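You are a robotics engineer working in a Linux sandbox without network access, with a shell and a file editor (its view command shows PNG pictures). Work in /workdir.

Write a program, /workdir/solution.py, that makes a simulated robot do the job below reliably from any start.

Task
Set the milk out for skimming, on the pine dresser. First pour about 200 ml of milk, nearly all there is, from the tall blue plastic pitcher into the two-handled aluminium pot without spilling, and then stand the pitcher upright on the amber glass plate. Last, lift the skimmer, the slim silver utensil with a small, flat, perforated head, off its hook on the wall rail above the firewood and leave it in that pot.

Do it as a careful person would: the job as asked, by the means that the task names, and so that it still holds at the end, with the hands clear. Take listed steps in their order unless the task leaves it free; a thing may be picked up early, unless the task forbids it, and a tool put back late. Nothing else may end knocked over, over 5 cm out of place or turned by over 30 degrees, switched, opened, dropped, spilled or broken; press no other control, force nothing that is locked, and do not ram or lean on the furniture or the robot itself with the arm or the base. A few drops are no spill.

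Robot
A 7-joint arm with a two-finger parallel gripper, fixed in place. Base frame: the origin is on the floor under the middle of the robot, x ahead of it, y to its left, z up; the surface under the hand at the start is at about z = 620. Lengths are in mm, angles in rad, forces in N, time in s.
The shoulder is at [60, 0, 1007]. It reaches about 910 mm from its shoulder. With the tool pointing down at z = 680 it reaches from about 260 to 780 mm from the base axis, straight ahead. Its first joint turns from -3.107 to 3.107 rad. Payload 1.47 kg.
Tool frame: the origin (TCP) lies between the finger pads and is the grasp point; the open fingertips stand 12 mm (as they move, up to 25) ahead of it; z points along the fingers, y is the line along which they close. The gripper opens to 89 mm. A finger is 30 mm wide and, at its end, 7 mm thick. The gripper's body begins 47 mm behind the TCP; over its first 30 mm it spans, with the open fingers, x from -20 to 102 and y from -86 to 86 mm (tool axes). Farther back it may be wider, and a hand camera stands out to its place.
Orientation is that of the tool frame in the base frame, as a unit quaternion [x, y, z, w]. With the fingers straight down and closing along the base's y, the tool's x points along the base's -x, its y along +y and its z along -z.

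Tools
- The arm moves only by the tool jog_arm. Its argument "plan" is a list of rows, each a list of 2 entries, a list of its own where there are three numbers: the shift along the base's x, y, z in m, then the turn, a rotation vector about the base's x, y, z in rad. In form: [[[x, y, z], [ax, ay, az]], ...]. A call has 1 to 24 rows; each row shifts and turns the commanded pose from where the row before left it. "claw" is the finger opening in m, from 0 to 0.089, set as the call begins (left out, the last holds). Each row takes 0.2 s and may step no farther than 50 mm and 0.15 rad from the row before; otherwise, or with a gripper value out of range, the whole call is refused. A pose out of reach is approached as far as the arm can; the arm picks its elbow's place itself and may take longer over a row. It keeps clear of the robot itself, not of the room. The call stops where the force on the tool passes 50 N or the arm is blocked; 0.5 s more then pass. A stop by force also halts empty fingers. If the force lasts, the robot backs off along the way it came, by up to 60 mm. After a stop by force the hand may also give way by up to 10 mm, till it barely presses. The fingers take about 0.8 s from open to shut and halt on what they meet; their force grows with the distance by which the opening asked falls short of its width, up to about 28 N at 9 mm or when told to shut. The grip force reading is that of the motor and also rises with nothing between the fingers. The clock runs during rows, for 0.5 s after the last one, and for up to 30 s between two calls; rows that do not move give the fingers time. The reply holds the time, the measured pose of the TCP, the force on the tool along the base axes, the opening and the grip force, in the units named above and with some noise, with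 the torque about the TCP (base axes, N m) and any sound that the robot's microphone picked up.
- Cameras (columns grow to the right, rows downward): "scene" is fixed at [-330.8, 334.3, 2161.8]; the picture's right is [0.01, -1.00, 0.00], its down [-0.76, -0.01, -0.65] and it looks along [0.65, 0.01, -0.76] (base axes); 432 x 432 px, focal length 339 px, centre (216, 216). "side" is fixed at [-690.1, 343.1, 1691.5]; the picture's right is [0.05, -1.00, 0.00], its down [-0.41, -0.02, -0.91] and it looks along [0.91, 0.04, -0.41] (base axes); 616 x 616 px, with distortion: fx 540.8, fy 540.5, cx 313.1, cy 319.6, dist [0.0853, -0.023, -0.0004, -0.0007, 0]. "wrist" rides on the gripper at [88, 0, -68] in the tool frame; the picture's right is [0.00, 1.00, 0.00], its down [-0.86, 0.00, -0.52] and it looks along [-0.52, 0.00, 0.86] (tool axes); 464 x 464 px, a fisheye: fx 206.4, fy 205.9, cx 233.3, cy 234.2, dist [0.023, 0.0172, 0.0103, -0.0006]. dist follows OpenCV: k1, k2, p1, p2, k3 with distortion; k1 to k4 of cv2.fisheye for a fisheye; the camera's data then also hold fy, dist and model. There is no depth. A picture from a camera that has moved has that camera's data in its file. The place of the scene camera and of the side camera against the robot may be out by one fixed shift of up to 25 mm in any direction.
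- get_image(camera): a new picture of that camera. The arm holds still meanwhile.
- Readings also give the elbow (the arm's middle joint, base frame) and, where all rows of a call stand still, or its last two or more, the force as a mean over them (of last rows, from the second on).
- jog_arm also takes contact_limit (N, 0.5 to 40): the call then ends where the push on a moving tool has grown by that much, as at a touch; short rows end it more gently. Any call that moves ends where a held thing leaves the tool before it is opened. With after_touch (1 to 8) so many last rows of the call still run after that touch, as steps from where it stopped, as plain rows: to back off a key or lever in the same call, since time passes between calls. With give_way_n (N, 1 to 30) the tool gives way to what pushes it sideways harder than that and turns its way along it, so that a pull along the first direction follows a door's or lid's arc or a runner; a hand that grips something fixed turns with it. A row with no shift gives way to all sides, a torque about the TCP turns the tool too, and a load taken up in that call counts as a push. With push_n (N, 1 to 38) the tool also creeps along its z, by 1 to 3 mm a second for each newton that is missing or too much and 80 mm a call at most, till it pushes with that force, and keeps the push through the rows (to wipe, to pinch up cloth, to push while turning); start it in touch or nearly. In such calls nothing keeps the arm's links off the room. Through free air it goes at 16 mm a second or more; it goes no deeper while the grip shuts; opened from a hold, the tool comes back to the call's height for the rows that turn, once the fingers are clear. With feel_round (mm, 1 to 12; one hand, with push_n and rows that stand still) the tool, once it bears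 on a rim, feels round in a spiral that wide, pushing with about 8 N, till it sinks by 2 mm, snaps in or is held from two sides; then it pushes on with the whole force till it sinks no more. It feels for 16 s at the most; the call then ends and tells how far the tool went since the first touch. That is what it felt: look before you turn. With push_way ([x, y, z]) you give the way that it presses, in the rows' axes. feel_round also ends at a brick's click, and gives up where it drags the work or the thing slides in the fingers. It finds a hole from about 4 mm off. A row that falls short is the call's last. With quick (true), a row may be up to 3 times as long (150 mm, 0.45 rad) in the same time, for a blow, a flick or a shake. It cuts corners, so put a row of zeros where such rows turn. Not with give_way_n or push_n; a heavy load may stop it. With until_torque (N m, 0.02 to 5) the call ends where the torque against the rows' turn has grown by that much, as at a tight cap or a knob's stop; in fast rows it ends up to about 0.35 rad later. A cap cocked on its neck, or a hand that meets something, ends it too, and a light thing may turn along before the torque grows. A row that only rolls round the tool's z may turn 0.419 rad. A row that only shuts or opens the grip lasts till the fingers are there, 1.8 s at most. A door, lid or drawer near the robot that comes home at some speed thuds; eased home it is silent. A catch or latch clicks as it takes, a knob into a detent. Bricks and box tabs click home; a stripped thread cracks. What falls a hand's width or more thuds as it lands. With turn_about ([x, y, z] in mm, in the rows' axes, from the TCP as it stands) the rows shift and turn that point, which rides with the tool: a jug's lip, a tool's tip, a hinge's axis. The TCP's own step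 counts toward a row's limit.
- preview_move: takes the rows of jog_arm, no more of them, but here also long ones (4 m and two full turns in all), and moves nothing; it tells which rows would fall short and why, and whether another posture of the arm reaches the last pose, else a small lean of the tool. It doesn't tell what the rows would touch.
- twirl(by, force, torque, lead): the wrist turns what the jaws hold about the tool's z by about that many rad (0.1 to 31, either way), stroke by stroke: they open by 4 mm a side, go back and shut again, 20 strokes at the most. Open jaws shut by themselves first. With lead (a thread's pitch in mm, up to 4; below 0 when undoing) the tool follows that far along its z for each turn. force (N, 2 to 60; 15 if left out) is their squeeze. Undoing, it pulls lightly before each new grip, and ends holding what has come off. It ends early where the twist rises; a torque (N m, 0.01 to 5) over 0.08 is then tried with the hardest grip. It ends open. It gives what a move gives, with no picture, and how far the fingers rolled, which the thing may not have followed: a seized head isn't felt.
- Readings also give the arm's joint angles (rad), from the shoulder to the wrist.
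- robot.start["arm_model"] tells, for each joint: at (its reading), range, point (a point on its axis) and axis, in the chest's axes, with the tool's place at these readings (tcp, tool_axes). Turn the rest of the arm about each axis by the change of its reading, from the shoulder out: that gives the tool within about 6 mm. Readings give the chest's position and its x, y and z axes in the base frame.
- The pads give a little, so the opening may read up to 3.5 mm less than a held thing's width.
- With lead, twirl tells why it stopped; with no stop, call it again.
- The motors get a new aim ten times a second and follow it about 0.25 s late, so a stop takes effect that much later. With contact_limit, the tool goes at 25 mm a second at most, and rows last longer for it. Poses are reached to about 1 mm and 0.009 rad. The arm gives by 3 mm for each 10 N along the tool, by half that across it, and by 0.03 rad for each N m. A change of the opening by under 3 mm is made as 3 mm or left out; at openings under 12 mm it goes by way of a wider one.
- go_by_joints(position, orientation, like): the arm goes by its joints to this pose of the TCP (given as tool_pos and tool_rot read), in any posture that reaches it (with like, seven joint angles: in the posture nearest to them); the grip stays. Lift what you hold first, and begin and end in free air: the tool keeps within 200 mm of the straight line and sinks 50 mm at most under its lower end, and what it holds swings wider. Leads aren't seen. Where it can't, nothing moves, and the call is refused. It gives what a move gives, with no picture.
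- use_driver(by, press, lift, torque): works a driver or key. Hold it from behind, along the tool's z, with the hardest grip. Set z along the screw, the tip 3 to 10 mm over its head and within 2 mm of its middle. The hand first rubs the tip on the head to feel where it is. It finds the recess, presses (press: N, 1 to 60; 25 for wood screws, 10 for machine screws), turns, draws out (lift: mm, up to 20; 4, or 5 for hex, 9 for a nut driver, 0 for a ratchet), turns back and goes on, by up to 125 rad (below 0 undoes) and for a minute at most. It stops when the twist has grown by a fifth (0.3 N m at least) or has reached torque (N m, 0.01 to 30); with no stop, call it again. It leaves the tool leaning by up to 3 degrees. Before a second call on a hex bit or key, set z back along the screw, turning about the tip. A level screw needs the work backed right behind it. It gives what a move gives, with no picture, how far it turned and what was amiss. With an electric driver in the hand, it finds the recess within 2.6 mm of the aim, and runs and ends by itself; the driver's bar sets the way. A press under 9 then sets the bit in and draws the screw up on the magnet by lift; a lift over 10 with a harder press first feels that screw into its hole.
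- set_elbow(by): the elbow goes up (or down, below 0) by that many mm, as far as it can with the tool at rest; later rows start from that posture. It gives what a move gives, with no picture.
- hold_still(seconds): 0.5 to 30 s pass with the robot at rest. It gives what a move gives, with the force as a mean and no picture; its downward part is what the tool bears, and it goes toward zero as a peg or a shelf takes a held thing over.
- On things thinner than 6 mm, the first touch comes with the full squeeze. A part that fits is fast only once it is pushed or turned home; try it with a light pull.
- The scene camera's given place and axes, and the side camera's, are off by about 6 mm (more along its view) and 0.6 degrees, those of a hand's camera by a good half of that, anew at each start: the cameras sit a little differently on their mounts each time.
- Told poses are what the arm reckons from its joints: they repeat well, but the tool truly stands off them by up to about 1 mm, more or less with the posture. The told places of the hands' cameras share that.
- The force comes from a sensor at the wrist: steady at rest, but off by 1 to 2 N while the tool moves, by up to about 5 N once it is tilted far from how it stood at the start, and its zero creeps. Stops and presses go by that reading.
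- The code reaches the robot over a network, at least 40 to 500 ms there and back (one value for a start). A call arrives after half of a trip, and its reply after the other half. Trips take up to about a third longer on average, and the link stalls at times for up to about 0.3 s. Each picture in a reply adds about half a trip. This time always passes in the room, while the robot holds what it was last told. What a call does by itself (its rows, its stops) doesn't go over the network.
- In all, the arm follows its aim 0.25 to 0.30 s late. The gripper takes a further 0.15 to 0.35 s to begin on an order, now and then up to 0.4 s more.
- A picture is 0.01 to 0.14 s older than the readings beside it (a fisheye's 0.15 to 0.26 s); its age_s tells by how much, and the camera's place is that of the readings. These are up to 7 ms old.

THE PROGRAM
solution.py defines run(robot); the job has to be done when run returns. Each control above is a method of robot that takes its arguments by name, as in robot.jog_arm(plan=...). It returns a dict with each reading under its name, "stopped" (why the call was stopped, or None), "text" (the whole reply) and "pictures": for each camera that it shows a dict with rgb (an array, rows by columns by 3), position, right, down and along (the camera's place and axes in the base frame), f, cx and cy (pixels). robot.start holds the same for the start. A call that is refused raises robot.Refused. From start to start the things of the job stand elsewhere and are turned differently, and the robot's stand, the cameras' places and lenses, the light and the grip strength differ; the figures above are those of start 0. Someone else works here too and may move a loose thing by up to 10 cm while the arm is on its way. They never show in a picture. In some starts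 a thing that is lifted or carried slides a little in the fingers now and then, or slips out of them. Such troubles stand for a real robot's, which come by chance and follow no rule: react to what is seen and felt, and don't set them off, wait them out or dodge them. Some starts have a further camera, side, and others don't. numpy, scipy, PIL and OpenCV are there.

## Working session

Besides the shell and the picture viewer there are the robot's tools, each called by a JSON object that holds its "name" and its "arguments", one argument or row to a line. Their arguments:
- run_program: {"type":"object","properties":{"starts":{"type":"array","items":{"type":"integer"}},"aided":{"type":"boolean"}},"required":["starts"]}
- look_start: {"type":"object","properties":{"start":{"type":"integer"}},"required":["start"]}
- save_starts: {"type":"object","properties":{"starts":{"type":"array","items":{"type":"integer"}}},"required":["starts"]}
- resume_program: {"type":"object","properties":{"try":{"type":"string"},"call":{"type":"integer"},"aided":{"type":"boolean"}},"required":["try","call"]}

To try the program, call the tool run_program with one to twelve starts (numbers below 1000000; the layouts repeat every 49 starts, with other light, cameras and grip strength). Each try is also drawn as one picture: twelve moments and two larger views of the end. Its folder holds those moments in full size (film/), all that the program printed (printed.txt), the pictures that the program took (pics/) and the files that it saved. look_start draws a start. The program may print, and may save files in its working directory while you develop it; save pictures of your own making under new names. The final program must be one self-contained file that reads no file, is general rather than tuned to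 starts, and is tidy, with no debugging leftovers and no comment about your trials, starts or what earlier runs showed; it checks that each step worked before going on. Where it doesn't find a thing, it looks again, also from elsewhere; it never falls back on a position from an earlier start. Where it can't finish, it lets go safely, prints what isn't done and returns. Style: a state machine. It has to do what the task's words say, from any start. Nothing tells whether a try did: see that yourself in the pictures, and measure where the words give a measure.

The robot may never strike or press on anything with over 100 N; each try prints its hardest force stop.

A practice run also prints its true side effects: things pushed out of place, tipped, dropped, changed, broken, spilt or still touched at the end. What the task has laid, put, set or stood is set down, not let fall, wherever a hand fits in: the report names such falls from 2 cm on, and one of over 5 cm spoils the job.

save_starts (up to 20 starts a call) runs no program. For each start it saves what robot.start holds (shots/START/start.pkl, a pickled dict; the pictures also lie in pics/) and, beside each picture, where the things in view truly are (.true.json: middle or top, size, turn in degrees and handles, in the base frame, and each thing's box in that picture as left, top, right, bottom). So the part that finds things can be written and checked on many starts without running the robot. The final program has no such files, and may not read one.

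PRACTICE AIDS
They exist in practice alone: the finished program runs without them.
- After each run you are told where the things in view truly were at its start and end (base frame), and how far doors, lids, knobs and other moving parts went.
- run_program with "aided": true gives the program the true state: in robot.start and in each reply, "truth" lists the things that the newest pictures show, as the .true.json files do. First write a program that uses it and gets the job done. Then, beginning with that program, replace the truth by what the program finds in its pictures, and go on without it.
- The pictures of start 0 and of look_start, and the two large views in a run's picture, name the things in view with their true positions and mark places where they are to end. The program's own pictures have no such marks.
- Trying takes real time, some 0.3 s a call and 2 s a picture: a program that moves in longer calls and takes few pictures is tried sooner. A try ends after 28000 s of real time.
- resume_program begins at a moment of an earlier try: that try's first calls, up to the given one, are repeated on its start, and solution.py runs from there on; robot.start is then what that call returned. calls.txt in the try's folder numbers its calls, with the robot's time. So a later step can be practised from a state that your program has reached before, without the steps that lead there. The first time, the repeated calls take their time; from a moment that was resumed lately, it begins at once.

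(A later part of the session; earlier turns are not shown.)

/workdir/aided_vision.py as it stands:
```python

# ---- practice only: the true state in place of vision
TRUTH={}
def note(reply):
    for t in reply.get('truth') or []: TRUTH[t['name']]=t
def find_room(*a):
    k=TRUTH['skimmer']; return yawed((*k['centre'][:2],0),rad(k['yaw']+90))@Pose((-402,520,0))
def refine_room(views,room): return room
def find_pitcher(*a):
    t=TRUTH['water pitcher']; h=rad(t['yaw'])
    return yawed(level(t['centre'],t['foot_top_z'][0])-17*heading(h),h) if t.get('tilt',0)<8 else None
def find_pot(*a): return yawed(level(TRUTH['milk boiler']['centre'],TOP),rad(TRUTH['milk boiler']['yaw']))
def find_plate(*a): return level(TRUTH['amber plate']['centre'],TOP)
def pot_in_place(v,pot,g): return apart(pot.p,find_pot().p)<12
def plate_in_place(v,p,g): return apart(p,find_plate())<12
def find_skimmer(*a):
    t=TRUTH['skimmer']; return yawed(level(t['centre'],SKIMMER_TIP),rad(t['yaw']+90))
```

```bash
cd /workdir && cat build.sh && wc -l src/* aided_vision.py dbg_tail.py ds.py && cat src/10_geometry.py src/20_planner.py
```

```text
#!/bin/bash
# build.sh aided | debug | final
cd /workdir
case $1 in
 aided) cat src/[123]*.py aided_vision.py src/[456]*.py dbg_tail.py > solution.py;;
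 debug) cat src/*.py dbg_tail.py > solution.py;;
 final) cat src/*.py > solution.py;;
esac
python -c "import ast;ast.parse(open('/workdir/solution.py').read())" && wc -l solution.py
  121 src/10_geometry.py
  200 src/20_planner.py
  110 src/30_camera.py
   45 src/31_room.py
   96 src/32_pitcher.py
   88 src/40_arm.py
  212 src/50_ways.py
  359 src/60_job.py
   17 aided_vision.py
   44 dbg_tail.py
   36 ds.py
 1328 total
import itertools
import math
from collections import namedtuple

import cv2
import numpy as np
from scipy import ndimage
from scipy.optimize import least_squares
from scipy.spatial.transform import Rotation

UP = np.array([0.0, 0.0, 1.0])

# The things of the job (mm).
TOP = 865.0
PITCHER_R, PITCHER_H = 52.0, 140.0
HANDLE_OUT, HANDLE_TOP, HANDLE_BOTTOM = 82.0, 118.0, 38.0
POT_R, POT_H, POT_FLOOR, POT_HANDLE_R = 75.0, 130.0, 4.0, 118.0
PLATE_R, PLATE_H, PLATE_FLOOR = 105.0, 25.0, 5.0
SKIMMER_TIP, SKIMMER_HEAD_R, SKIMMER_BAR_TOP, SKIMMER_RING = 1277.0, 45.0, 1600.0, 1615.0

# The furniture as boxes (low corner, high corner) in the room's frame: x runs toward the wall,
# y along it to the left, and the origin lies on the floor under the dresser's right front corner.
DRESSER = ((0, 0, 0), (465, 1500, TOP))
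WALL = ((474, -3000, 0), (900, 3000, 3000))
SHELVES = ((274, 15, 1172), (474, 1500, 2200))
UTENSILS = ((370, -1300, 1250), (474, -220, 1700))
STOVE = ((-250, -2000, 0), (474, -600, 900))
FIREWOOD = ((0, -600, 0), (474, 0, 760))
RAIL_X = 402.0


def unit(v):
    v = np.asarray(v, float)
    return v / np.linalg.norm(v, axis=-1, keepdims=True)


def heading(angle):
    """The level unit vector of this azimuth."""
    angle = np.asarray(angle, float)
    return np.stack([np.cos(angle), np.sin(angle), np.zeros_like(angle)], -1)


def azimuth(v):
    return math.atan2(v[1], v[0])


def wrap(angle):
    return (angle + np.pi) % (2 * np.pi) - np.pi


def rad(degrees):
    return np.radians(degrees)


class Pose:
    """A rigid transform; a @ b composes, a(points) maps points."""

    def __init__(self, p=(0, 0, 0), R=np.eye(3)):
        self.p, self.R = np.array(p, float), np.array(R, float)

    def __matmul__(self, other):
        return Pose(self.p + self.R @ other.p, self.R @ other.R)

    def __call__(self, points):
        return np.asarray(points, float) @ self.R.T + self.p

    def inv(self):
        return Pose(-self.R.T @ self.p, self.R.T)

    def shifted(self, by):
        return Pose(self.p + by, self.R)

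    def turn_to(self, other):
        return Rotation.from_matrix(other.R @ self.R.T).as_rotvec()


def yawed(p, yaw, pitch=0.0):
    """The pose at p that is turned by yaw about the vertical and then tips its z toward its x."""
    c, s, cp, sp = math.cos(yaw), math.sin(yaw), math.cos(pitch), math.sin(pitch)
    return Pose(p, [[c * cp, -s, c * sp], [s * cp, c, s * sp], [-sp, 0, cp]])


def pointing(p, yaw, lean):
    """The tool at p, leaning from straight down toward the azimuth yaw, its camera on top."""
    return yawed(p, yaw + np.pi, lean - np.pi)


def densify(poses, step=40.0, turn=0.12):
    """Positions and orientations in small steps along straight lines through these poses."""
    ps, Rs = [poses[0].p[None]], [poses[0].R[None]]
    for a, b in zip(poses, poses[1:]):
        w = a.turn_to(b)
        n = max(1, math.ceil(max(np.linalg.norm(b.p - a.p) / step, np.linalg.norm(w) / turn)))
        t = np.arange(1, n + 1)[:, None] / n
        ps.append(a.p + t * (b.p - a.p))
        Rs.append(Rotation.from_rotvec(t * w).as_matrix() @ a.R)
    return np.concatenate(ps), np.concatenate(Rs)


def ring(radius, z, count):
    return radius * heading(np.arange(count) * 2 * np.pi / count) + z * UP


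def level(p, z):
    return np.array([p[0], p[1], z], float)


def apart(a, b):
    """The level distance between two points."""
    return math.hypot(a[0] - b[0], a[1] - b[1])


# The pitcher's frame stands in the middle of its foot, with x toward the handle. The skimmer's
# stands at the tip of its head, with z along the bar and x toward the wall as it hangs.
HANDLE_LINE = np.array([(r, 0, HANDLE_TOP) for r in (56, 63, 70, 77)]
                       + [(HANDLE_OUT, 0, z) for z in range(112, 40, -10)]
                       + [(r, 0, HANDLE_BOTTOM) for r in (77, 70, 63, 56)], float)
PITCHER_POINTS = np.concatenate([ring(PITCHER_R, z, 12) for z in (0, 45, 80, 110, PITCHER_H)]
                                + [HANDLE_LINE[3:13:3] + (5, 0, 0)])
SKIMMER_POINTS = np.concatenate([ring(SKIMMER_HEAD_R, 0, 8)[:, [2, 0, 1]] + SKIMMER_HEAD_R * UP,
                                 np.arange(120, 360, 38)[:, None] * UP])


# ---------------------------------------------------------------- the arm's model and its paths

HAND_BALLS = np.array([
    (0, 0, 5, 22), (0, 32, -38, 22), (0, -32, -38, 22), (0, 24, -75, 33), (0, -24, -75, 33),
    (0, 14, -115, 40), (0, -14, -115, 40), (-40, 0, -110, 30), (88, 0, -85, 27), (58, 0, -115, 18),
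    (0, 0, -160, 42), (0, 0, -205, 44), (0, 0, -255, 50)], float)
OPEN_HAND_BALLS = np.vstack([HAND_BALLS, (0, 50, 0, 18), (0, -50, 0, 18), (0, 66, -42, 22), (0, -66, -42, 22)])
WRIST_BACK, WRIST_R = 260.0, 130.0
FURNITURE = (DRESSER, WALL, SHELVES, UTENSILS, STOVE, FIREWOOD)
IMPOSSIBLE = 1000.0

# An upright tube (solid if its inner radius is negative).
Drum = namedtuple("Drum", "centre inner outer low high")
MAST = [Drum(np.array([-115.0, 175.0]), -100, 12, 700, 1520), Drum(np.array([-85.0, 182.0]), -100, 75, 1520, 1590)]
# What one leg of a path has to keep clear of, and with what: the hand's spheres and a load's points.
Rules = namedtuple("Rules", "drums boxes balls load", defaults=(FURNITURE, HAND_BALLS, None))
# One way to do a step: a cost of its own, its legs (lists of poses), what else describes it, and the
# posture that the arm has to take for it first.
Option = namedtuple("Option", "cost legs info posture", defaults=(None, None))
# The ways to do a step, the rules of their legs, and a function that gives the step after an option.
Step = namedtuple("Step", "options rules sequel", defaults=(None,))


def box_distance(points, box):
    low, high = np.array(box, float)
    out = np.abs(points - (low + high) / 2) - (high - low) / 2
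    return np.linalg.norm(np.maximum(out, 0), axis=-1) + np.minimum(out.max(-1), 0)


def drum_distance(points, drum):
    radius = np.linalg.norm(points[..., :2] - drum.centre[:2], axis=-1)
    side = np.maximum(radius - drum.outer, drum.inner - radius)
    above = np.maximum(points[..., 2] - drum.high, drum.low - points[..., 2])
    return np.hypot(np.maximum(side, 0), np.maximum(above, 0)) + np.minimum(np.maximum(side, above), 0)


def nearness(gap, load_gap):
    """The cost of passing obstacles at these distances with the robot and with its load."""
    return ((np.maximum(0, 40 - gap) / 12) ** 2 + (np.maximum(0, 16 - load_gap) / 5) ** 2
            + IMPOSSIBLE * ((gap < 5) | (load_gap < 4)))


class ArmModel:
    """Kinematics of the arm, for many postures at once."""

    def __init__(self, start):
        model, chest = start["arm_model"], np.array(start["chest position"], float)
        self.at, self.limits = np.array(model["at"]), np.array(model["range"])
        self.points, self.axes = np.array(model["point"]) + chest, unit(model["axis"])
        self.tcp = np.array(model["tcp"]) + chest
        self.tool = Rotation.from_matrix(np.array(model["tool_axes"]).T).as_matrix()
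        self.shoulder = self.points[0]
        self.cross = np.array([np.cross(a, np.eye(3)).T for a in self.axes])

    def forward(self, q):
        """The tool's positions and orientations, and the joints' points and axes."""
        R, shift = np.tile(np.eye(3), (len(q), 1, 1)), np.zeros((len(q), 3))
        points, axes = np.empty((len(q), 7, 3)), np.empty((len(q), 7, 3))
        for i, K in enumerate(self.cross):
            points[:, i], axes[:, i] = R @ self.points[i] + shift, R @ self.axes[i]
            angle = (q[:, i] - self.at[i])[:, None, None]
            R = R @ (np.eye(3) + np.sin(angle) * K + (1 - np.cos(angle)) * (K @ K))
            shift = points[:, i] - R @ self.points[i]
        return R @ self.tcp + shift, R @ self.tool, points, axes

    def jacobian(self, q):
        p, R, points, axes = self.forward(q)
        return p, R, np.concatenate([np.cross(axes, p[:, None] - points) / 1000, axes], 2)

    def step_toward(self, q, p_aim, R_aim):
        """One least-motion step of the joints toward these poses, and how far off they were."""
        p, R, J = self.jacobian(q)
        turn = Rotation.from_matrix(R_aim @ R.transpose(0, 2, 1)).as_rotvec()
        error = np.concatenate([(p_aim - p) / 1000, turn], 1)
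        gain = np.linalg.solve(J.transpose(0, 2, 1) @ J + 2e-5 * np.eye(6), error[..., None])
        dq = (J @ gain)[..., 0]
        dq /= np.maximum(1, np.abs(dq).max(1, keepdims=True) / 0.5)
        return q + dq, np.linalg.norm(error[:, :3], axis=1) * 1000

    def swivelled(self, q, by):
        """The posture that holds the tool as q does, with the elbow swung round by about this much."""
        q = q[None]
        for _ in range(6):
            p, R, J = self.jacobian(q)
            free = np.linalg.svd(J[0].T)[2][-1]
            q = q + by / 6 * free * np.sign(free[0])
            for _ in range(3):
                q, _ = self.step_toward(q, p, R)
        return q[0]

    def balls(self, q, extra):
        """Spheres that cover the arm beyond the shoulder, and spheres that ride with the tool."""
        p, R, points, axes = self.forward(q)
        elbow, wrist = points[:, 3], points[:, 5]
        links = [(elbow, 75), ((elbow + points[:, 1]) / 2, 70), (wrist, 48),
                 (wrist + 50 * axes[:, 5], 45), (wrist - 50 * axes[:, 5], 45),
                 (wrist - 90 * axes[:, 4], 58), (wrist - 180 * axes[:, 4], 56), (wrist - 270 * axes[:, 4], 60)]
        riding = p[:, None] + extra[:, :3] @ R.transpose(0, 2, 1)
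        centres = np.concatenate([np.stack([c for c, _ in links], 1), riding], 1)
        return centres, np.concatenate([[r for _, r in links], extra[:, 3]])


def turns(a, b):
    """Straight paths from a to b, turning the short way and, in a wide turn, the long way too."""
    w = a.turn_to(b)
    angle = np.linalg.norm(w)
    if angle < 1.0:
        return [[a, b]]
    back = w * (1 - 2 * np.pi / angle)
    via = [Pose(a.p + t * (b.p - a.p), Rotation.from_rotvec(t * back).as_matrix() @ a.R) for t in (1 / 3, 2 / 3)]
    return [[a, b], [a, *via, b]]


class Planner:
    """Follows candidate paths with the arm's model and rates their clearance and ease."""

    def __init__(self, model, room):
        self.model, self.room = model, room

    def clearance(self, points, rules):
        local = self.room.inv()(points)
        return np.min([box_distance(local, b) for b in rules.boxes]
                      + [drum_distance(points, d) for d in rules.drums + MAST], 0)

    def rate(self, q, paths, rules):
        """The cost and the last posture of each path, begun in the postures q."""
        dense = [densify(path, 30.0, 0.1) for path in paths]
        steps, q = np.array([len(p) for p, _ in dense]), q.copy()
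        gap, load_gap, slack = np.full((3, len(q)), np.inf)
        speed, miss, travel = np.zeros((3, len(q)))
        failed = np.zeros(len(q), bool)
        for k in range(1, steps.max()):
            on = np.flatnonzero((steps > k) & ~failed)
            if not len(on):
                break
            p_aim, R_aim = (np.array([dense[i][part][k] for i in on]) for part in (0, 1))
            new = q[on]
            for _ in range(4):
                new, off = self.model.step_toward(new, p_aim, R_aim)
            moved = np.abs(new - q[on]).max(1)
            q[on] = new
            centres, radii = self.model.balls(new, rules.balls)
            gap[on] = np.minimum(gap[on], (self.clearance(centres, rules) - radii).min(1))
            if rules.load is not None:
                points = p_aim[:, None] + rules.load @ R_aim.transpose(0, 2, 1)
                load_gap[on] = np.minimum(load_gap[on], self.clearance(points, rules).min(1))
            to_limit = np.minimum(new - self.model.limits[:, 0], self.model.limits[:, 1] - new)
            slack[on] = np.minimum(slack[on], to_limit.min(1))
            speed[on], miss[on] = np.maximum(speed[on], moved), np.maximum(miss[on], off)
            travel[on] += moved
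            failed = (nearness(gap, load_gap) >= IMPOSSIBLE) | (slack < 0.04) | (miss > 1.5)
        cost = (0.1 * travel + nearness(gap, load_gap)
                + (np.maximum(0, 0.4 - slack) / 0.14) ** 2 + (np.maximum(0, speed - 0.17) / 0.07) ** 2)
        return cost + IMPOSSIBLE * failed, q

    def crowding(self, poses, rules):
        """The cost of having the hand and its load in each of these poses, whatever the arm does."""
        p, R = np.array([pose.p for pose in poses])[:, None], np.array([pose.R.T for pose in poses])
        gap = (self.clearance(p + rules.balls[:, :3] @ R, rules) - rules.balls[:, 3]).min(1)
        gap = np.minimum(gap, np.maximum(6, drum_distance(p[:, 0] - WRIST_BACK * R[:, 2], MAST[0]) - WRIST_R))
        return nearness(gap, np.inf if rules.load is None else self.clearance(p + rules.load @ R, rules).min(1))

    def rank(self, q0, step):
        """The possible options of a step, cheapest first, each with its whole cost and its last posture."""
        options = step.options
        cost = np.array([o.cost for o in options], float)
        q = np.array([q0 if o.posture is None else o.posture for o in options])
        for leg, rules in enumerate(step.rules):
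            on = np.flatnonzero(cost < IMPOSSIBLE)
            if len(on):
                more, q[on] = self.rate(q[on], [options[i].legs[leg] for i in on], rules)
                cost[on] += more
        return [(options[i]._replace(cost=cost[i]), q[i]) for i in np.argsort(cost) if cost[i] < IMPOSSIBLE]

    def best(self, q0, step):
        """The cheapest option of a step with the step after it counted in, or None."""
        best, tried = None, set()
        for option, q in self.rank(q0, step):
            if not step.sequel:
                return option
            if best and (best.cost < option.cost + 4 or len(tried) > 12) or len(tried) > 50:
                break
            if id(option.info) not in tried:
                tried.add(id(option.info))
                following = self.best(q, step.sequel(option))
                if following and (not best or option.cost + following.cost < best.cost):
                    best = option._replace(cost=option.cost + following.cost)
        return best

    def routes(self, a, b):
        """Paths from a to b: straight ones, and ones by way of the open air in front of the wall."""
        paths = turns(a, b)
        middle = self.room.inv()((a.p + b.p) / 2)
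        for x, rise, lean in itertools.product((40, 160), (0, 130), (25, 60)):
            p = self.room((x, middle[1], max(middle[2], 1200) + rise))
            via = pointing(p, azimuth(p - self.model.shoulder), rad(lean))
            paths += [first + [b] for first in turns(a, via)]
        return paths
```

```bash
cd /workdir && cat src/30_camera.py src/31_room.py src/32_pitcher.py
```

```text
# ---------------------------------------------------------------- pictures

CAMERA_AT = np.array([88.0, 0.0, -68.0])


def corners(xs, ys, zs):
    return np.array(list(itertools.product(xs, ys, zs)), float)


def hand_parts(opening):
    """Convex bodies in the tool's frame that cover what the wrist camera sees of the hand."""
    half, tips = opening / 2, 14 + 12 * math.sqrt(max(0.0, 1 - (opening / 89) ** 2))
    finger = corners((-18, 18), (half - 3, half + 14), (tips - 45, tips))
    link = np.vstack([corners((-18, 17), (half + 1, half + 23), (tips - 44,)), corners((-18, 15), (8, half + 48), (-58,))])
    return [finger, link, finger * (1, -1, 1), link * (1, -1, 1)]


class View:
    """A picture with its camera's place and lens; for the wrist camera also the tool's pose."""

    def __init__(self, picture, tool=None, opening=None, mount_error=(0, 0, 0)):
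        self.rgb, self.tool = picture["rgb"].astype(np.float32), tool
        self.at = np.array(picture["position"], float)
        self.axes = Rotation.from_matrix(np.column_stack([picture[k] for k in ("right", "down", "along")])).as_matrix()
        self.focal = np.array([picture["f"], picture.get("fy", picture["f"])], float)
        self.centre = np.array([picture["cx"], picture["cy"]], float)
        self.fisheye = picture.get("model") == "fisheye"
        bend = list(picture.get("dist", [0, 0]))
        self.lens = np.array([*reversed(bend if self.fisheye else bend[:2]), 1.0])
        self.clear = np.ones(self.rgb.shape[:2], np.uint8)
        if tool is not None:
            self.at += tool.R @ mount_error
            self.hide_hand(opening)

    def hide_hand(self, opening):
        rows, columns = np.indices(self.clear.shape)
        rays = self.rays(np.stack([columns, rows], -1)) @ self.tool.R
        self.clear[np.hypot(columns - self.centre[0], rows - self.centre[1]) > 0.485 * len(self.clear)] = 0
        self.clear[(rays[..., 2] < -0.5 * rays[..., 0]) & (np.abs(rays[..., 1]) < 0.66)] = 0
        for part in hand_parts(opening):
            self.hide(self.tool(part))

    def outline(self, points):
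        """The part of the picture that a convex body with these corners covers."""
        between = (points[:, None] + points[None]).reshape(-1, 3) / 2
        hull = cv2.convexHull(np.clip(self.project(between), -5000, 5000).round().astype(np.int32))
        return cv2.fillConvexPoly(np.zeros_like(self.clear), hull, 1)

    def hide(self, points):
        self.clear[self.outline(points) > 0] = 0

    def project(self, points):
        q = (np.asarray(points, float) - self.at) @ self.axes
        off = np.maximum(np.hypot(q[..., 0], q[..., 1]), 1e-9)
        angle = np.arctan2(off, q[..., 2])
        ideal = np.minimum(angle, 1.7) if self.fisheye else np.tan(np.minimum(angle, 1.0))
        return q[..., :2] * (ideal * np.polyval(self.lens, ideal ** 2) / off)[..., None] * self.focal + self.centre

    def rays(self, pixels):
        xy = (pixels - self.centre) / self.focal
        off = np.maximum(np.linalg.norm(xy, axis=-1, keepdims=True), 1e-9)
        ideal = off
        for _ in range(8):
            ideal = off / np.polyval(self.lens, np.minimum(ideal, 1.2) ** 2)
        angle = ideal if self.fisheye else np.arctan(ideal)
        return np.concatenate([xy / off * np.sin(angle), np.cos(angle)], -1) @ self.axes.T

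    def sample(self, image, points):
        """The image's values where these points show, and whether they can be seen there."""
        at = np.moveaxis(self.project(points)[..., ::-1], -1, 0)
        return ndimage.map_coordinates(image, at, order=1), ndimage.map_coordinates(self.clear, at, order=0) > 0

    def shade(self, weights, blur=0.7):
        """A weighted sum of the logarithms of red, green and blue, damped in the dark."""
        return np.log(cv2.GaussianBlur(self.rgb, (0, 0), blur) + 12) @ np.float32(weights)

    def contrast(self, image, inside, outside, scale):
        """How clearly the image is higher at the points inside than at those outside, over their last axis."""
        (high, seen), (low, seen_too) = self.sample(image, inside), self.sample(image, outside)
        return (np.tanh((high - low) / scale) * (seen & seen_too)).mean(-1)


def edge(a, b, inward, count):
    """Points along a thing's edge, each with the way into the thing."""
    return np.hstack([np.linspace(a, b, count), np.tile(inward, (count, 1))])


# The outline of a wide open finger as the wrist camera sees it; y is counted from the pad.
FINGER_EDGES = np.vstack([edge((-14, 0.2, -23), (-14, 0.2, 7), (0, 1, 0), 10),
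                          edge((-10, -0.2, 10.3), (12, -0.2, 10.3), (0, 1, 0), 8),
                          edge((16, 1.5, 10.1), (16, 5.5, 10.1), (0, 0, -1), 6),
                          edge((16, 6.9, 7), (16, 6.9, -4), (0, -1, 0), 4),
                          edge((16, 8, -10), (16, 8, -24), (0, -1, 0), 5)])


def find_mount_error(shots):
    """How far the wrist camera sits off its told place, from (picture, tool, opening) with open fingers."""
    views = [(View(picture), tool, opening) for picture, tool, opening in shots]
    error = np.zeros(3)
    for reach, spread in ((18.0, 2.2), (4.0, 1.0), (1.0, 0.7)):
        steps = np.linspace(-reach, reach, 17)
        errors, fit = error + corners(steps, steps, steps), 0
        for (view, tool, opening), side in itertools.product(views, (1, -1)):
            inside, outside = ((FINGER_EDGES[:, :3] + way * FINGER_EDGES[:, 3:] + (0, opening / 2, 0)) * (1, side, 1)
                               for way in (spread, -spread))
            fit += view.contrast(view.shade((-1, 0, 0)), tool(inside - errors[:, None]), tool(outside - errors[:, None]), 1.0)
        error = errors[fit.argmax()]
    return error


# ---------------------------------------------------------------- finding the room

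WALL_EDGES = np.vstack(
    [edge((455, -240, z), (455, -1100, z), (0, 0, way), 10) for z, way in ((1636, 1), (1696, -1))]
    + [edge((455, -232, 1655), (455, -232, 1675), (0, -1, 0), 5)]
    + [edge((274, 40, z - 12), (274, 600, z - 12), (0, 0, 1), 8) for z in (1200, 1500, 1800)]
    + [edge((300, 5, z), (450, 5, z), (0, 1, 0), 7) for z in (1200, 1500, 1800)])
DRESSER_EDGES = np.vstack([edge((456, 20, TOP), (456, 800, TOP), (-1, 0, 0), 30),
                           edge((200, 0, TOP), (450, 0, TOP), (0, 1, 0), 20),
                           edge((-5, 20, TOP), (-5, 800, TOP), (1, 0, 0), 15)])


def room_fit(view, edges, places, spread):
    """How much redder and darker these edges are on their inner side, for each x, y, yaw of the robot."""
    c, s, sides = np.cos(places[:, 2:]), np.sin(places[:, 2:]), []
    for points in (edges[:, :3] + spread * edges[:, 3:], edges[:, :3] - spread * edges[:, 3:]):
        x, y = points[:, 0] - places[:, :1], points[:, 1] - places[:, 1:2]
        sides.append(np.stack([c * x + s * y, c * y - s * x, points[:, 2] + 0 * x], -1))
    return view.contrast(view.shade((1.0, -1.3, 0.0), 1.0), *sides, 0.4)


def search_room(views, edges, xs, ys, yaws, spreads):
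    """The room's pose that fits best among these places of the robot, and how well it does."""
    places = corners(xs, ys, yaws)
    fit = np.concatenate([sum(room_fit(view, edges, some, spread) for view in views for spread in spreads)
                          for some in np.array_split(places, 1 + len(places) // 5000)]) / len(spreads)
    x, y, yaw = places[fit.argmax()]
    return yawed((x, y, 0), yaw).inv(), fit.max()


def refine_room(views, edges, room, reach):
    robot = room.inv()
    steps = np.linspace(-reach, reach, 15)
    return search_room(views, edges, robot.p[0] + steps, robot.p[1] + steps, azimuth(robot.R[:, 0]) + steps / 900,
                       (reach / 5, reach / 2.5))


def find_room(views):
    """The room's rough pose from the wooden edges on the wall and of the dresser, or None."""
    edges = np.vstack([WALL_EDGES, DRESSER_EDGES[:50:2]])
    room, _ = search_room(views, edges, np.arange(-550, -80, 35), np.arange(-650, 600, 40), rad(np.arange(-120, 121, 4)),
                          (24,))
    return refine_room(views, edges, room, 55)


# ---------------------------------------------------------------- finding the pitcher

BLUE = (-1.0, 0.0, 1.0)
PITCHER_HULL = np.vstack([ring(PITCHER_R, 0, 48), ring(PITCHER_R, PITCHER_H, 48)])


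def blue_patches(view):
    """The masks of the blue patches in a picture, the largest first."""
    blue = view.shade(BLUE)
    labels, count = ndimage.label((blue > 0.02) & (view.clear > 0))
    strong = np.bincount(labels[blue > 0.2], minlength=count + 1)[1:]
    return [labels == 1 + i for i in np.argsort(-strong)[:6] if strong[i] > 25]


def patch_outline(view, patch):
    """The rays through a patch's outer edge, where nothing hides that edge."""
    middle = np.array(ndimage.center_of_mass(patch))
    steps = np.arange(0, 260, 0.5)
    spokes = middle[:, None, None] + heading(rad(np.arange(0, 360, 2.0))).T[:2, :, None] * steps
    inside, clear = (ndimage.map_coordinates(m.astype(np.uint8), spokes, order=0) > 0 for m in (patch, view.clear))
    slope = np.gradient(ndimage.map_coordinates(view.shade(BLUE), spokes, order=1), axis=1)
    pixels = []
    for k in np.flatnonzero(inside.any(1)):
        last = np.flatnonzero(inside[k])[-1]
        near = slice(max(last - 4, 0), last + 8)
        if clear[k, near].all():
            pixels.append(spokes[::-1, k, near.start + slope[k, near].argmin()])
    return view.rays(np.reshape(pixels, (-1, 2)))


def outline_misfit(view, rays, pitcher):
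    """How far (mm) each ray passes outside the body of a pitcher in this pose; negative if through it."""
    middle = pitcher((0, 0, PITCHER_H / 2)) - view.at
    across = np.linalg.svd(unit(rays.mean(0))[None])[2]

    def flat(v):
        return (v @ across[1:].T) / np.abs(v @ across[0])[:, None]

    body = flat(pitcher(PITCHER_HULL) - view.at)
    hull = body[cv2.convexHull(body.astype(np.float32), returnPoints=False)[:, 0]]
    normals = unit(np.roll(hull, -1, 0) - hull) @ [[0, -1], [1, 0]]
    return (flat(rays) @ normals.T - (hull * normals).sum(1)).max(1) * np.linalg.norm(middle)


def fit_outline(view, rays, pose_of, guess):
    """The parameters for which pose_of gives a pitcher with this outline, and the share of the rays that agree."""
    for scale in (12.0, 4.0, 1.2):
        fit = least_squares(lambda x: outline_misfit(view, rays, pose_of(x)), guess, loss="cauchy", f_scale=scale,
                            diff_step=1e-4, max_nfev=25)
        guess = fit.x
    return guess, np.mean(np.abs(fit.fun) < 3.0)


def handle_way(view, foot):
    """The azimuth of the handle of a pitcher that stands here, and how clearly it shows."""
    yaws = rad(np.arange(0, 360, 1.0))
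    blue, body = view.shade(BLUE), cv2.dilate(view.outline(foot + PITCHER_HULL[::3]), np.ones((5, 5)))
    points = foot + np.array([yawed((0, 0, 0), yaw)(HANDLE_LINE) for yaw in yaws])
    aside = 9 * heading(yaws + np.pi / 2)[:, None]
    (on, seen), (left, _), (right, _) = (view.sample(blue, points + k * aside) for k in (0, 1, -1))
    seen &= view.sample(body, points)[0] == 0
    ridge = np.clip(on - np.maximum(left, right), 0, 1) * (on > -0.25) * seen
    score = ndimage.gaussian_filter1d(ridge.sum(1) / np.maximum(seen.sum(1), 8), 1.5, mode="wrap")
    return yaws[score.argmax()], score.max()


def find_pitcher(view, room, foot_height=TOP):
    """Where the pitcher stands, or None."""
    for patch in blue_patches(view):
        rays = patch_outline(view, patch)
        if len(rays) < 70 or rays.mean(0)[2] > -0.2:
            continue
        guess = view.at + rays.mean(0) * (foot_height + 100 - view.at[2]) / rays.mean(0)[2]
        if box_distance(room.inv()(level(guess, TOP)), DRESSER) > 60:
            continue
        xy, agreed = fit_outline(view, rays, lambda x: Pose(level(x, foot_height)), guess[:2])
        if agreed > 0.5:
            return level(xy, foot_height), agreed
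    return None


def held_pitcher(view, grip):
    """The tool's pose in the pitcher's frame after any slide or turn between the pads, or None."""
    expected = view.outline((view.tool @ grip.inv())(PITCHER_HULL[::3])) > 0
    patches = [patch for patch in blue_patches(view) if expected[patch].mean() > 0.3]
    if not patches:
        return None
    rays = patch_outline(view, np.any(patches, 0))

    def slid(x):
        return grip @ yawed((x[0] - 100, 0, x[1] - 100), 0, rad(x[2] - 100))

    x, agreed = fit_outline(view, rays, lambda x: view.tool @ slid(x).inv(), np.full(3, 100.0))
    return slid(x) if agreed > 0.5 else None
```

```bash
cd /workdir && cat src/40_arm.py src/50_ways.py
```

```text
# ---------------------------------------------------------------- the robot

STILL = [[0, 0, 0], [0, 0, 0]]


class Trouble(Exception):
    """A step has not worked."""


class Arm:
    """The robot's controls, with its latest readings."""

    def __init__(self, robot):
        self.robot, self.reply = robot, robot.start
        self.mount_error = np.zeros(3)

    @property
    def pose(self):
        return Pose(self.reply["tool_pos"], Rotation.from_quat(self.reply["tool_rot"]).as_matrix())

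    @property
    def joints(self):
        return np.array(self.reply["joint angles"], float)

    @property
    def opening(self):
        return self.reply["gripper_width"]

    def jog(self, rows, **options):
        """Sends the rows; False if the arm was stopped on its way."""
        for i in range(0, len(rows), 24):
            self.reply = self.robot.jog_arm(plan=rows[i:i + 24], **options)
            if self.reply["stopped"]:
                return False
        return True

    def attempt(self, path, step=40.0, turn=0.12, **options):
        """Moves through these poses, by at most step (mm) and turn (rad) a row; False if stopped."""
        p, R = densify([self.pose, *path], step, turn)
        spins = Rotation.from_matrix(R[1:] @ R[:-1].transpose(0, 2, 1)).as_rotvec()
        return self.jog([[d.tolist(), w.tolist()] for d, w in zip(np.diff(p, axis=0) / 1000, spins)], **options)

    def is_at(self, pose, mm, angle):
        return np.linalg.norm(self.pose.p - pose.p) < mm and np.linalg.norm(self.pose.turn_to(pose)) < angle

    def follow(self, path, step=40.0, turn=0.12, **options):
        if not self.attempt(path, step, turn, **options):
            raise Trouble(f"the arm was stopped: {self.reply['stopped']}")
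        if not self.is_at(path[-1], 12.0, 0.06):
            raise Trouble("the arm fell short of its goal")

    def settle(self, goal):
        """Takes out what is left of the error after a move."""
        if not self.is_at(goal, 0.8, 0.008):
            self.follow([goal], 10.0, 0.05)

    def take_posture(self, pose, joints):
        self.reply = self.robot.go_by_joints(position=pose.p.tolist(), like=joints.tolist(),
                                             orientation=Rotation.from_matrix(pose.R).as_quat().tolist())

    def set_opening(self, mm):
        self.jog([STILL] * 6, claw=mm / 1000)

    def wait(self, seconds):
        self.reply = self.robot.hold_still(seconds=seconds)

    def load(self, count):
        """The downward force on the tool. Its offset changes with each move, so many are averaged."""
        forces = []
        for i in range(count):
            if not self.jog([[[0, 0, 0.001 * (-1) ** i], [0, 0, 0]]] + [STILL] * 3):
                raise Trouble(f"the weighing was stopped: {self.reply['stopped']}")
            forces.append(-self.reply.get("mean force", self.reply["wrist_force"])[2])
        return float(np.mean(forces))

    def shot(self):
        """A picture of the wrist camera with the arm at rest, the tool's pose and the opening."""
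        self.wait(0.5)
        return self.robot.get_image(camera="wrist")["pictures"]["wrist"], self.pose, self.opening

    def look(self):
        return View(*self.shot(), self.mount_error)

    def fixed_views(self):
        return [View(self.robot.get_image(camera=name)["pictures"][name])
                for name in self.robot.start["pictures"] if name != "wrist"]


# ---------------------------------------------------------------- grips and ways

RIM_DEPTH, HANDLE_HOLD, CARRY_HEIGHT, HOVER = 28.0, 93.0, 40.0, 65.0
# By tilt (degrees): how far the lip stays short of the pot's middle, and how high over its rim.
LIP_PATH = np.array([(0, 140, 50), (30, 108, 55), (45, 78, 57), (60, 32, 57), (75, 27, 47), (90, 22, 33),
                     (110, 15, 33)], float)
# The ring's way off its hook: out from the wall, up, and the skimmer's swing (degrees).
UNHOOK_PATH = ((0, 7, 3), (12, 10.5, 10), (15.5, 13.5, 13), (18.5, 17.5, 14), (20.5, 22, 14), (24, 25, 14),
               (34, 30, 13), (55, 30, 8))


def rim_grip(around, side, lean):
    """The tool in the pitcher's frame, pinching its wall from above."""
    radius = PITCHER_R - 3.5 - 4.0 * abs(lean)
    return pointing(radius * heading(around) + (PITCHER_H - RIM_DEPTH) * UP, around + side * np.pi / 2, lean)


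def handle_grip(lean):
    """The tool in the pitcher's frame, pinching the upright bar of its handle."""
    return pointing((HANDLE_OUT + 2, 0, HANDLE_HOLD), np.pi, lean)


def backed(pose, by):
    return pose.shifted(-by * pose.R[:, 2])


class Pour(namedtuple("Pour", "aim way lip extra")):
    """Tipping the pitcher toward the azimuth way, over the place lip of its rim, into a pot at aim."""

    def pitcher(self, tilt):
        short, over = (np.interp(tilt, LIP_PATH[:, 0], LIP_PATH[:, k]) for k in (1, 2))
        lip = level(self.aim, TOP + POT_H + over + self.extra * np.clip(tilt / 90, 0, 1)) - short * heading(self.way)
        return yawed(lip, self.way, rad(tilt)) @ yawed((-PITCHER_R, 0, -PITCHER_H), -self.lip)

    def path(self, grip, first, last, every=5.0):
        tilts = np.linspace(first, last, math.ceil(abs(last - first) / every) + 1)
        return [self.pitcher(t) @ grip for t in tilts]


def leaning_skimmer(pot, way, lean, spin):
    """The skimmer's poses over the pot, in it, and on its floor with the bar leaning on the rim toward way."""
    turned = yawed((0, 0, 0), way, lean) @ yawed((0, 0, 0), spin) @ Pose(-SKIMMER_HEAD_R * UP)
    face = abs(turned.R[2, 0])
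    height = POT_FLOOR + SKIMMER_HEAD_R * math.sqrt(1 - face ** 2) + 4 * face
    out = POT_R - 2 - 9 / math.cos(lean) - (POT_H - height) * math.tan(lean)
    return [turned.shifted(level(pot, TOP + height + up) + r * heading(way))
            for r, up in ((min(out, 5), POT_H + 30), (min(out, 5), 40), (out, 14), (out, 0))]


class Kitchen:
    """Where things are known to be, and the ways to do each step of the job among them."""

    def __init__(self, model, room):
        self.model, self.planner = model, Planner(model, room)
        self.pitcher = self.pot = self.plate = self.skimmer = None
        self.postures = []

    @property
    def room(self):
        return self.planner.room

    @property
    def ready(self):
        """A pose in the open air over the dresser's corner."""
        return pointing(self.room((30, 80, 1220)), self.toward(30), rad(30))

    def toward(self, degrees):
        """The azimuth that lies this far to the left of the way to the wall."""
        return azimuth(self.room.R[:, 0]) + rad(degrees)

    def rules(self, pitcher=None, **others):
        """Keeping clear of the things on the dresser, among them a pitcher in this pose."""
        drums = []
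        if self.pot is not None:
            drums += [Drum(self.pot.p, POT_R - 4, POT_R, TOP, TOP + POT_H)]
            drums += [Drum(self.pot((x, y, 0)), -100, 21, TOP + 98, TOP + POT_H - 6) for x in (-97, 97) for y in (-13, 13)]
        if self.plate is not None:
            drums.append(Drum(self.plate, -100, PLATE_R + 4, TOP, TOP + PLATE_H))
        if pitcher is not None:
            foot = pitcher.p[2]
            drums += [Drum(pitcher.p, -100, PITCHER_R, foot, foot + PITCHER_H),
                      Drum(pitcher((70, 0, 0)), -100, 18, foot + HANDLE_BOTTOM, foot + HANDLE_TOP + 5)]
        return Rules(drums, **others)

    def carrying(self, grip):
        return self.rules(load=grip.inv()(PITCHER_POINTS))

    def afresh(self, step):
        """A step from the ready pose, with the choice of the arm's posture there."""
        return step._replace(options=[o._replace(posture=q) for q in self.postures for o in step.options])

    def travels(self, start, goals, load=None):
        """To one of these poses, the first ones being preferred."""
        options = [Option(0.3 * i, [path]) for i, goal in enumerate(goals) for path in self.planner.routes(start, goal)]
        return Step(options, [self.rules(self.pitcher, balls=OPEN_HAND_BALLS, load=load)])

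    def rim_grips(self, start, sequel):
        """To take the pitcher by its rim; sequel(start, grip) is what has to be done with it."""
        options = []
        for around, side, lean in itertools.product(range(45, 316, 15), (1, -1), (0, 12, -12, 22, -22)):
            grip = rim_grip(rad(around), side, rad(lean))
            goal = self.pitcher @ grip
            options += [Option((lean / 10) ** 2, [path, [path[-1], goal, goal.shifted(CARRY_HEIGHT * UP)]], grip)
                        for path in turns(start, goal.shifted((HOVER + 5) * UP))]
        return Step(options, [self.rules(self.pitcher, balls=OPEN_HAND_BALLS), self.rules()],
                    lambda option: sequel(option.legs[1][-1], option.info))

    def pours(self, start, grip):
        around = azimuth(grip.p)
        side = np.sign(grip.R[:, 0] @ heading(around + np.pi / 2))
        options = []
        for gap, way, (aside, extra) in itertools.product((120, 145, 105, 170), range(-135, -14, 15),
                                                          ((0, 0), (18, 0), (0, 20), (18, 20))):
            lip = around - side * rad(gap)
            if abs(wrap(lip)) > rad(50):
                pour = Pour(self.pot.p - aside * self.room.R[:, 0], self.toward(way), lip, extra)
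                tipping = pour.path(grip, 0, 90, 15.0)
                options += [Option(0.06 * (aside + extra), [path, tipping], pour) for path in turns(start, tipping[0])]
        return Step(options, [self.carrying(grip)] * 2)

    def righted(self, start, grip):
        """The tool's pose that holds the pitcher upright where it is, at carrying height."""
        pitcher = start @ grip.inv()
        return yawed(level(pitcher.p, TOP + CARRY_HEIGHT), azimuth(pitcher.R[:, 0])) @ grip

    def set_downs(self, start, grip, for_handle=True):
        """To stand the pitcher on the open dresser: close by, or so that it can go on by its handle."""
        here, bare, places = self.righted(start, grip), self.rules(), []
        held = here @ grip.inv()
        yaws = [self.toward(180 + turn) for turn in (-10, 10, 30, 50, 70)] if for_handle else [azimuth(held.R[:, 0])]
        for x, y, yaw in itertools.product(range(70, 221, 25), range(70, 461, 26), yaws):
            pitcher = yawed(self.room((x, y, TOP)), yaw)
            free = min(apart(pitcher.p, drum.centre) - drum.outer for drum in bare.drums) - PITCHER_R
            reach = apart((pitcher @ grip).p, self.model.shoulder)
            if free > 5:
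                places.append(((max(0, 40 - free) / 15) ** 2 + (max(0, reach - 590) / 40) ** 2
                               + apart(pitcher.p, held.p) / (200 if for_handle else 30), pitcher))
        crowding = sum(self.planner.crowding([pitcher @ hold for _, pitcher in places], bare)
                       for hold in [grip] + [handle_grip(rad(48))] * for_handle)
        options = []
        for i in np.argsort(crowding + [cost for cost, _ in places])[:40]:
            cost, pitcher = places[i]
            goal = pitcher @ grip
            for rise in (0, 70):
                over, there = goal.shifted((CARRY_HEIGHT + rise) * UP), here.shifted(level(pitcher.p - held.p, rise))
                options += [Option(cost + rise / 15, [[start, here], [here, *way], [over, goal, backed(goal, HOVER + 5)]],
                                   pitcher)
                            for way in turns(there, over) + turns(here.shifted(rise * UP), over)]
        sequel = (lambda option: self.afresh(self.handle_grips(self.ready, option.info))) if for_handle else None
        return Step(options, [bare, self.carrying(grip), bare], sequel)

    def handle_grips(self, start, pitcher):
        """To take the pitcher by its handle: only a hand that lies that flat fits under the shelf."""
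        options = []
        for lean in (48, 40, 32, 58, 68):
            grip = handle_grip(rad(lean))
            goal = pitcher @ grip
            near, lifted = backed(goal, HOVER), level(goal.p, TOP + CARRY_HEIGHT + HANDLE_HOLD)
            options += [Option(abs(lean - 48) / 20, [path + [near], [near, goal, Pose(lifted, goal.R)]], grip)
                        for path in turns(start, backed(near, 30).shifted(70 * UP))]
        return Step(options, [self.rules(pitcher), self.rules()], lambda option: self.stands(option.legs[1][-1], option.info))

    def stands(self, start, grip):
        """To stand the pitcher on the plate."""
        here, options = self.righted(start, grip), []
        for turn, short in itertools.product(range(-15, 61, 15), (0, 6)):
            goal = yawed(level(self.plate, TOP + PLATE_FLOOR) - short * self.room.R[:, 0], self.toward(180 + turn)) @ grip
            over = goal.shifted((CARRY_HEIGHT - PLATE_FLOOR) * UP)
            options += [Option(short / 4, [[start, here], [here, over], [over, goal, away]])
                        for away in (backed(goal, 65), goal.shifted(8 * UP - 60 * heading(self.toward(turn))))]
        return Step(options, [self.rules(), self.carrying(grip), self.rules()])

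    def unhooking(self, grip):
        ring_at = self.skimmer((0, 0, SKIMMER_RING - SKIMMER_TIP))
        return [Pose(ring_at, self.skimmer.R) @ yawed((-out, 0, up), 0, rad(swing))
                @ Pose((0, 0, SKIMMER_TIP - SKIMMER_RING)) @ grip for out, up, swing in UNHOOK_PATH]

    def skimmer_grips(self, start):
        """To take the skimmer by its bar, off its hook; the pads may turn it a little as they shut."""
        options = []
        for height, lean, turn in itertools.product(range(270, 149, -12), range(80, 121, 8), (0, -10, -18)):
            grip = pointing((0, 0, height), 0, rad(lean)) @ Pose((0, 0, -8))
            twisted = yawed((0, 0, 0), rad(turn)) @ grip
            goal = self.skimmer @ twisted
            cost = ((270 - height) / 50) ** 2 + ((lean - 80) / 20) ** 2 + (turn / 14) ** 2
            near, off_hook = backed(goal, 70), self.unhooking(twisted)
            away = off_hook[-1].shifted(-70 * self.room.R[:, 0] - 30 * UP)
            options.append(Option(cost, [[start, near], [near, goal, *off_hook, away]], grip))
        return Step(options, [Rules([], balls=OPEN_HAND_BALLS), Rules([], (WALL, SHELVES))],
                    lambda option: self.insertions(option.legs[1][-1], option.info))

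    def insertions(self, start, grip):
        """To lean the skimmer in the pot."""
        bare = self.rules(self.pitcher)
        loaded = bare._replace(load=grip.inv()(SKIMMER_POINTS))
        costs, paths, options = [], [], []
        for facing, spin, lean in itertools.product(range(-30, 121, 15), range(-135, 181, 45), (42, 34, 27, 20)):
            costs.append((42 - lean) / 14 + 1.5 * abs(math.sin(rad(spin))))
            paths.append([p @ grip for p in leaning_skimmer(self.pot.p, self.toward(facing - spin), rad(lean), rad(spin))])
        crowding = sum(self.planner.crowding([path[k] for path in paths], rules)
                       for k, rules in ((0, loaded), (2, loaded), (3, bare)))
        for i in np.argsort(crowding + costs)[:50]:
            above, inside, near, rest = paths[i]
            turned = Rotation.from_rotvec(start.turn_to(above) / 2).as_matrix() @ start.R
            vias = [[Pose(self.room((x, -150, (start.p[2] + above.p[2]) / 2 + 20)), turned)] for x in (60, 170)]
            options += [Option(costs[i], [[start, *via, above.shifted(20 * UP), above], [above, inside, near],
                                          [near, rest, backed(rest, 55).shifted(10 * UP), backed(rest, 85).shifted(90 * UP)]],
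                               rest @ grip.inv())
                        for via in vias + [[]]]
        return Step(options, [loaded, loaded, bare])
```

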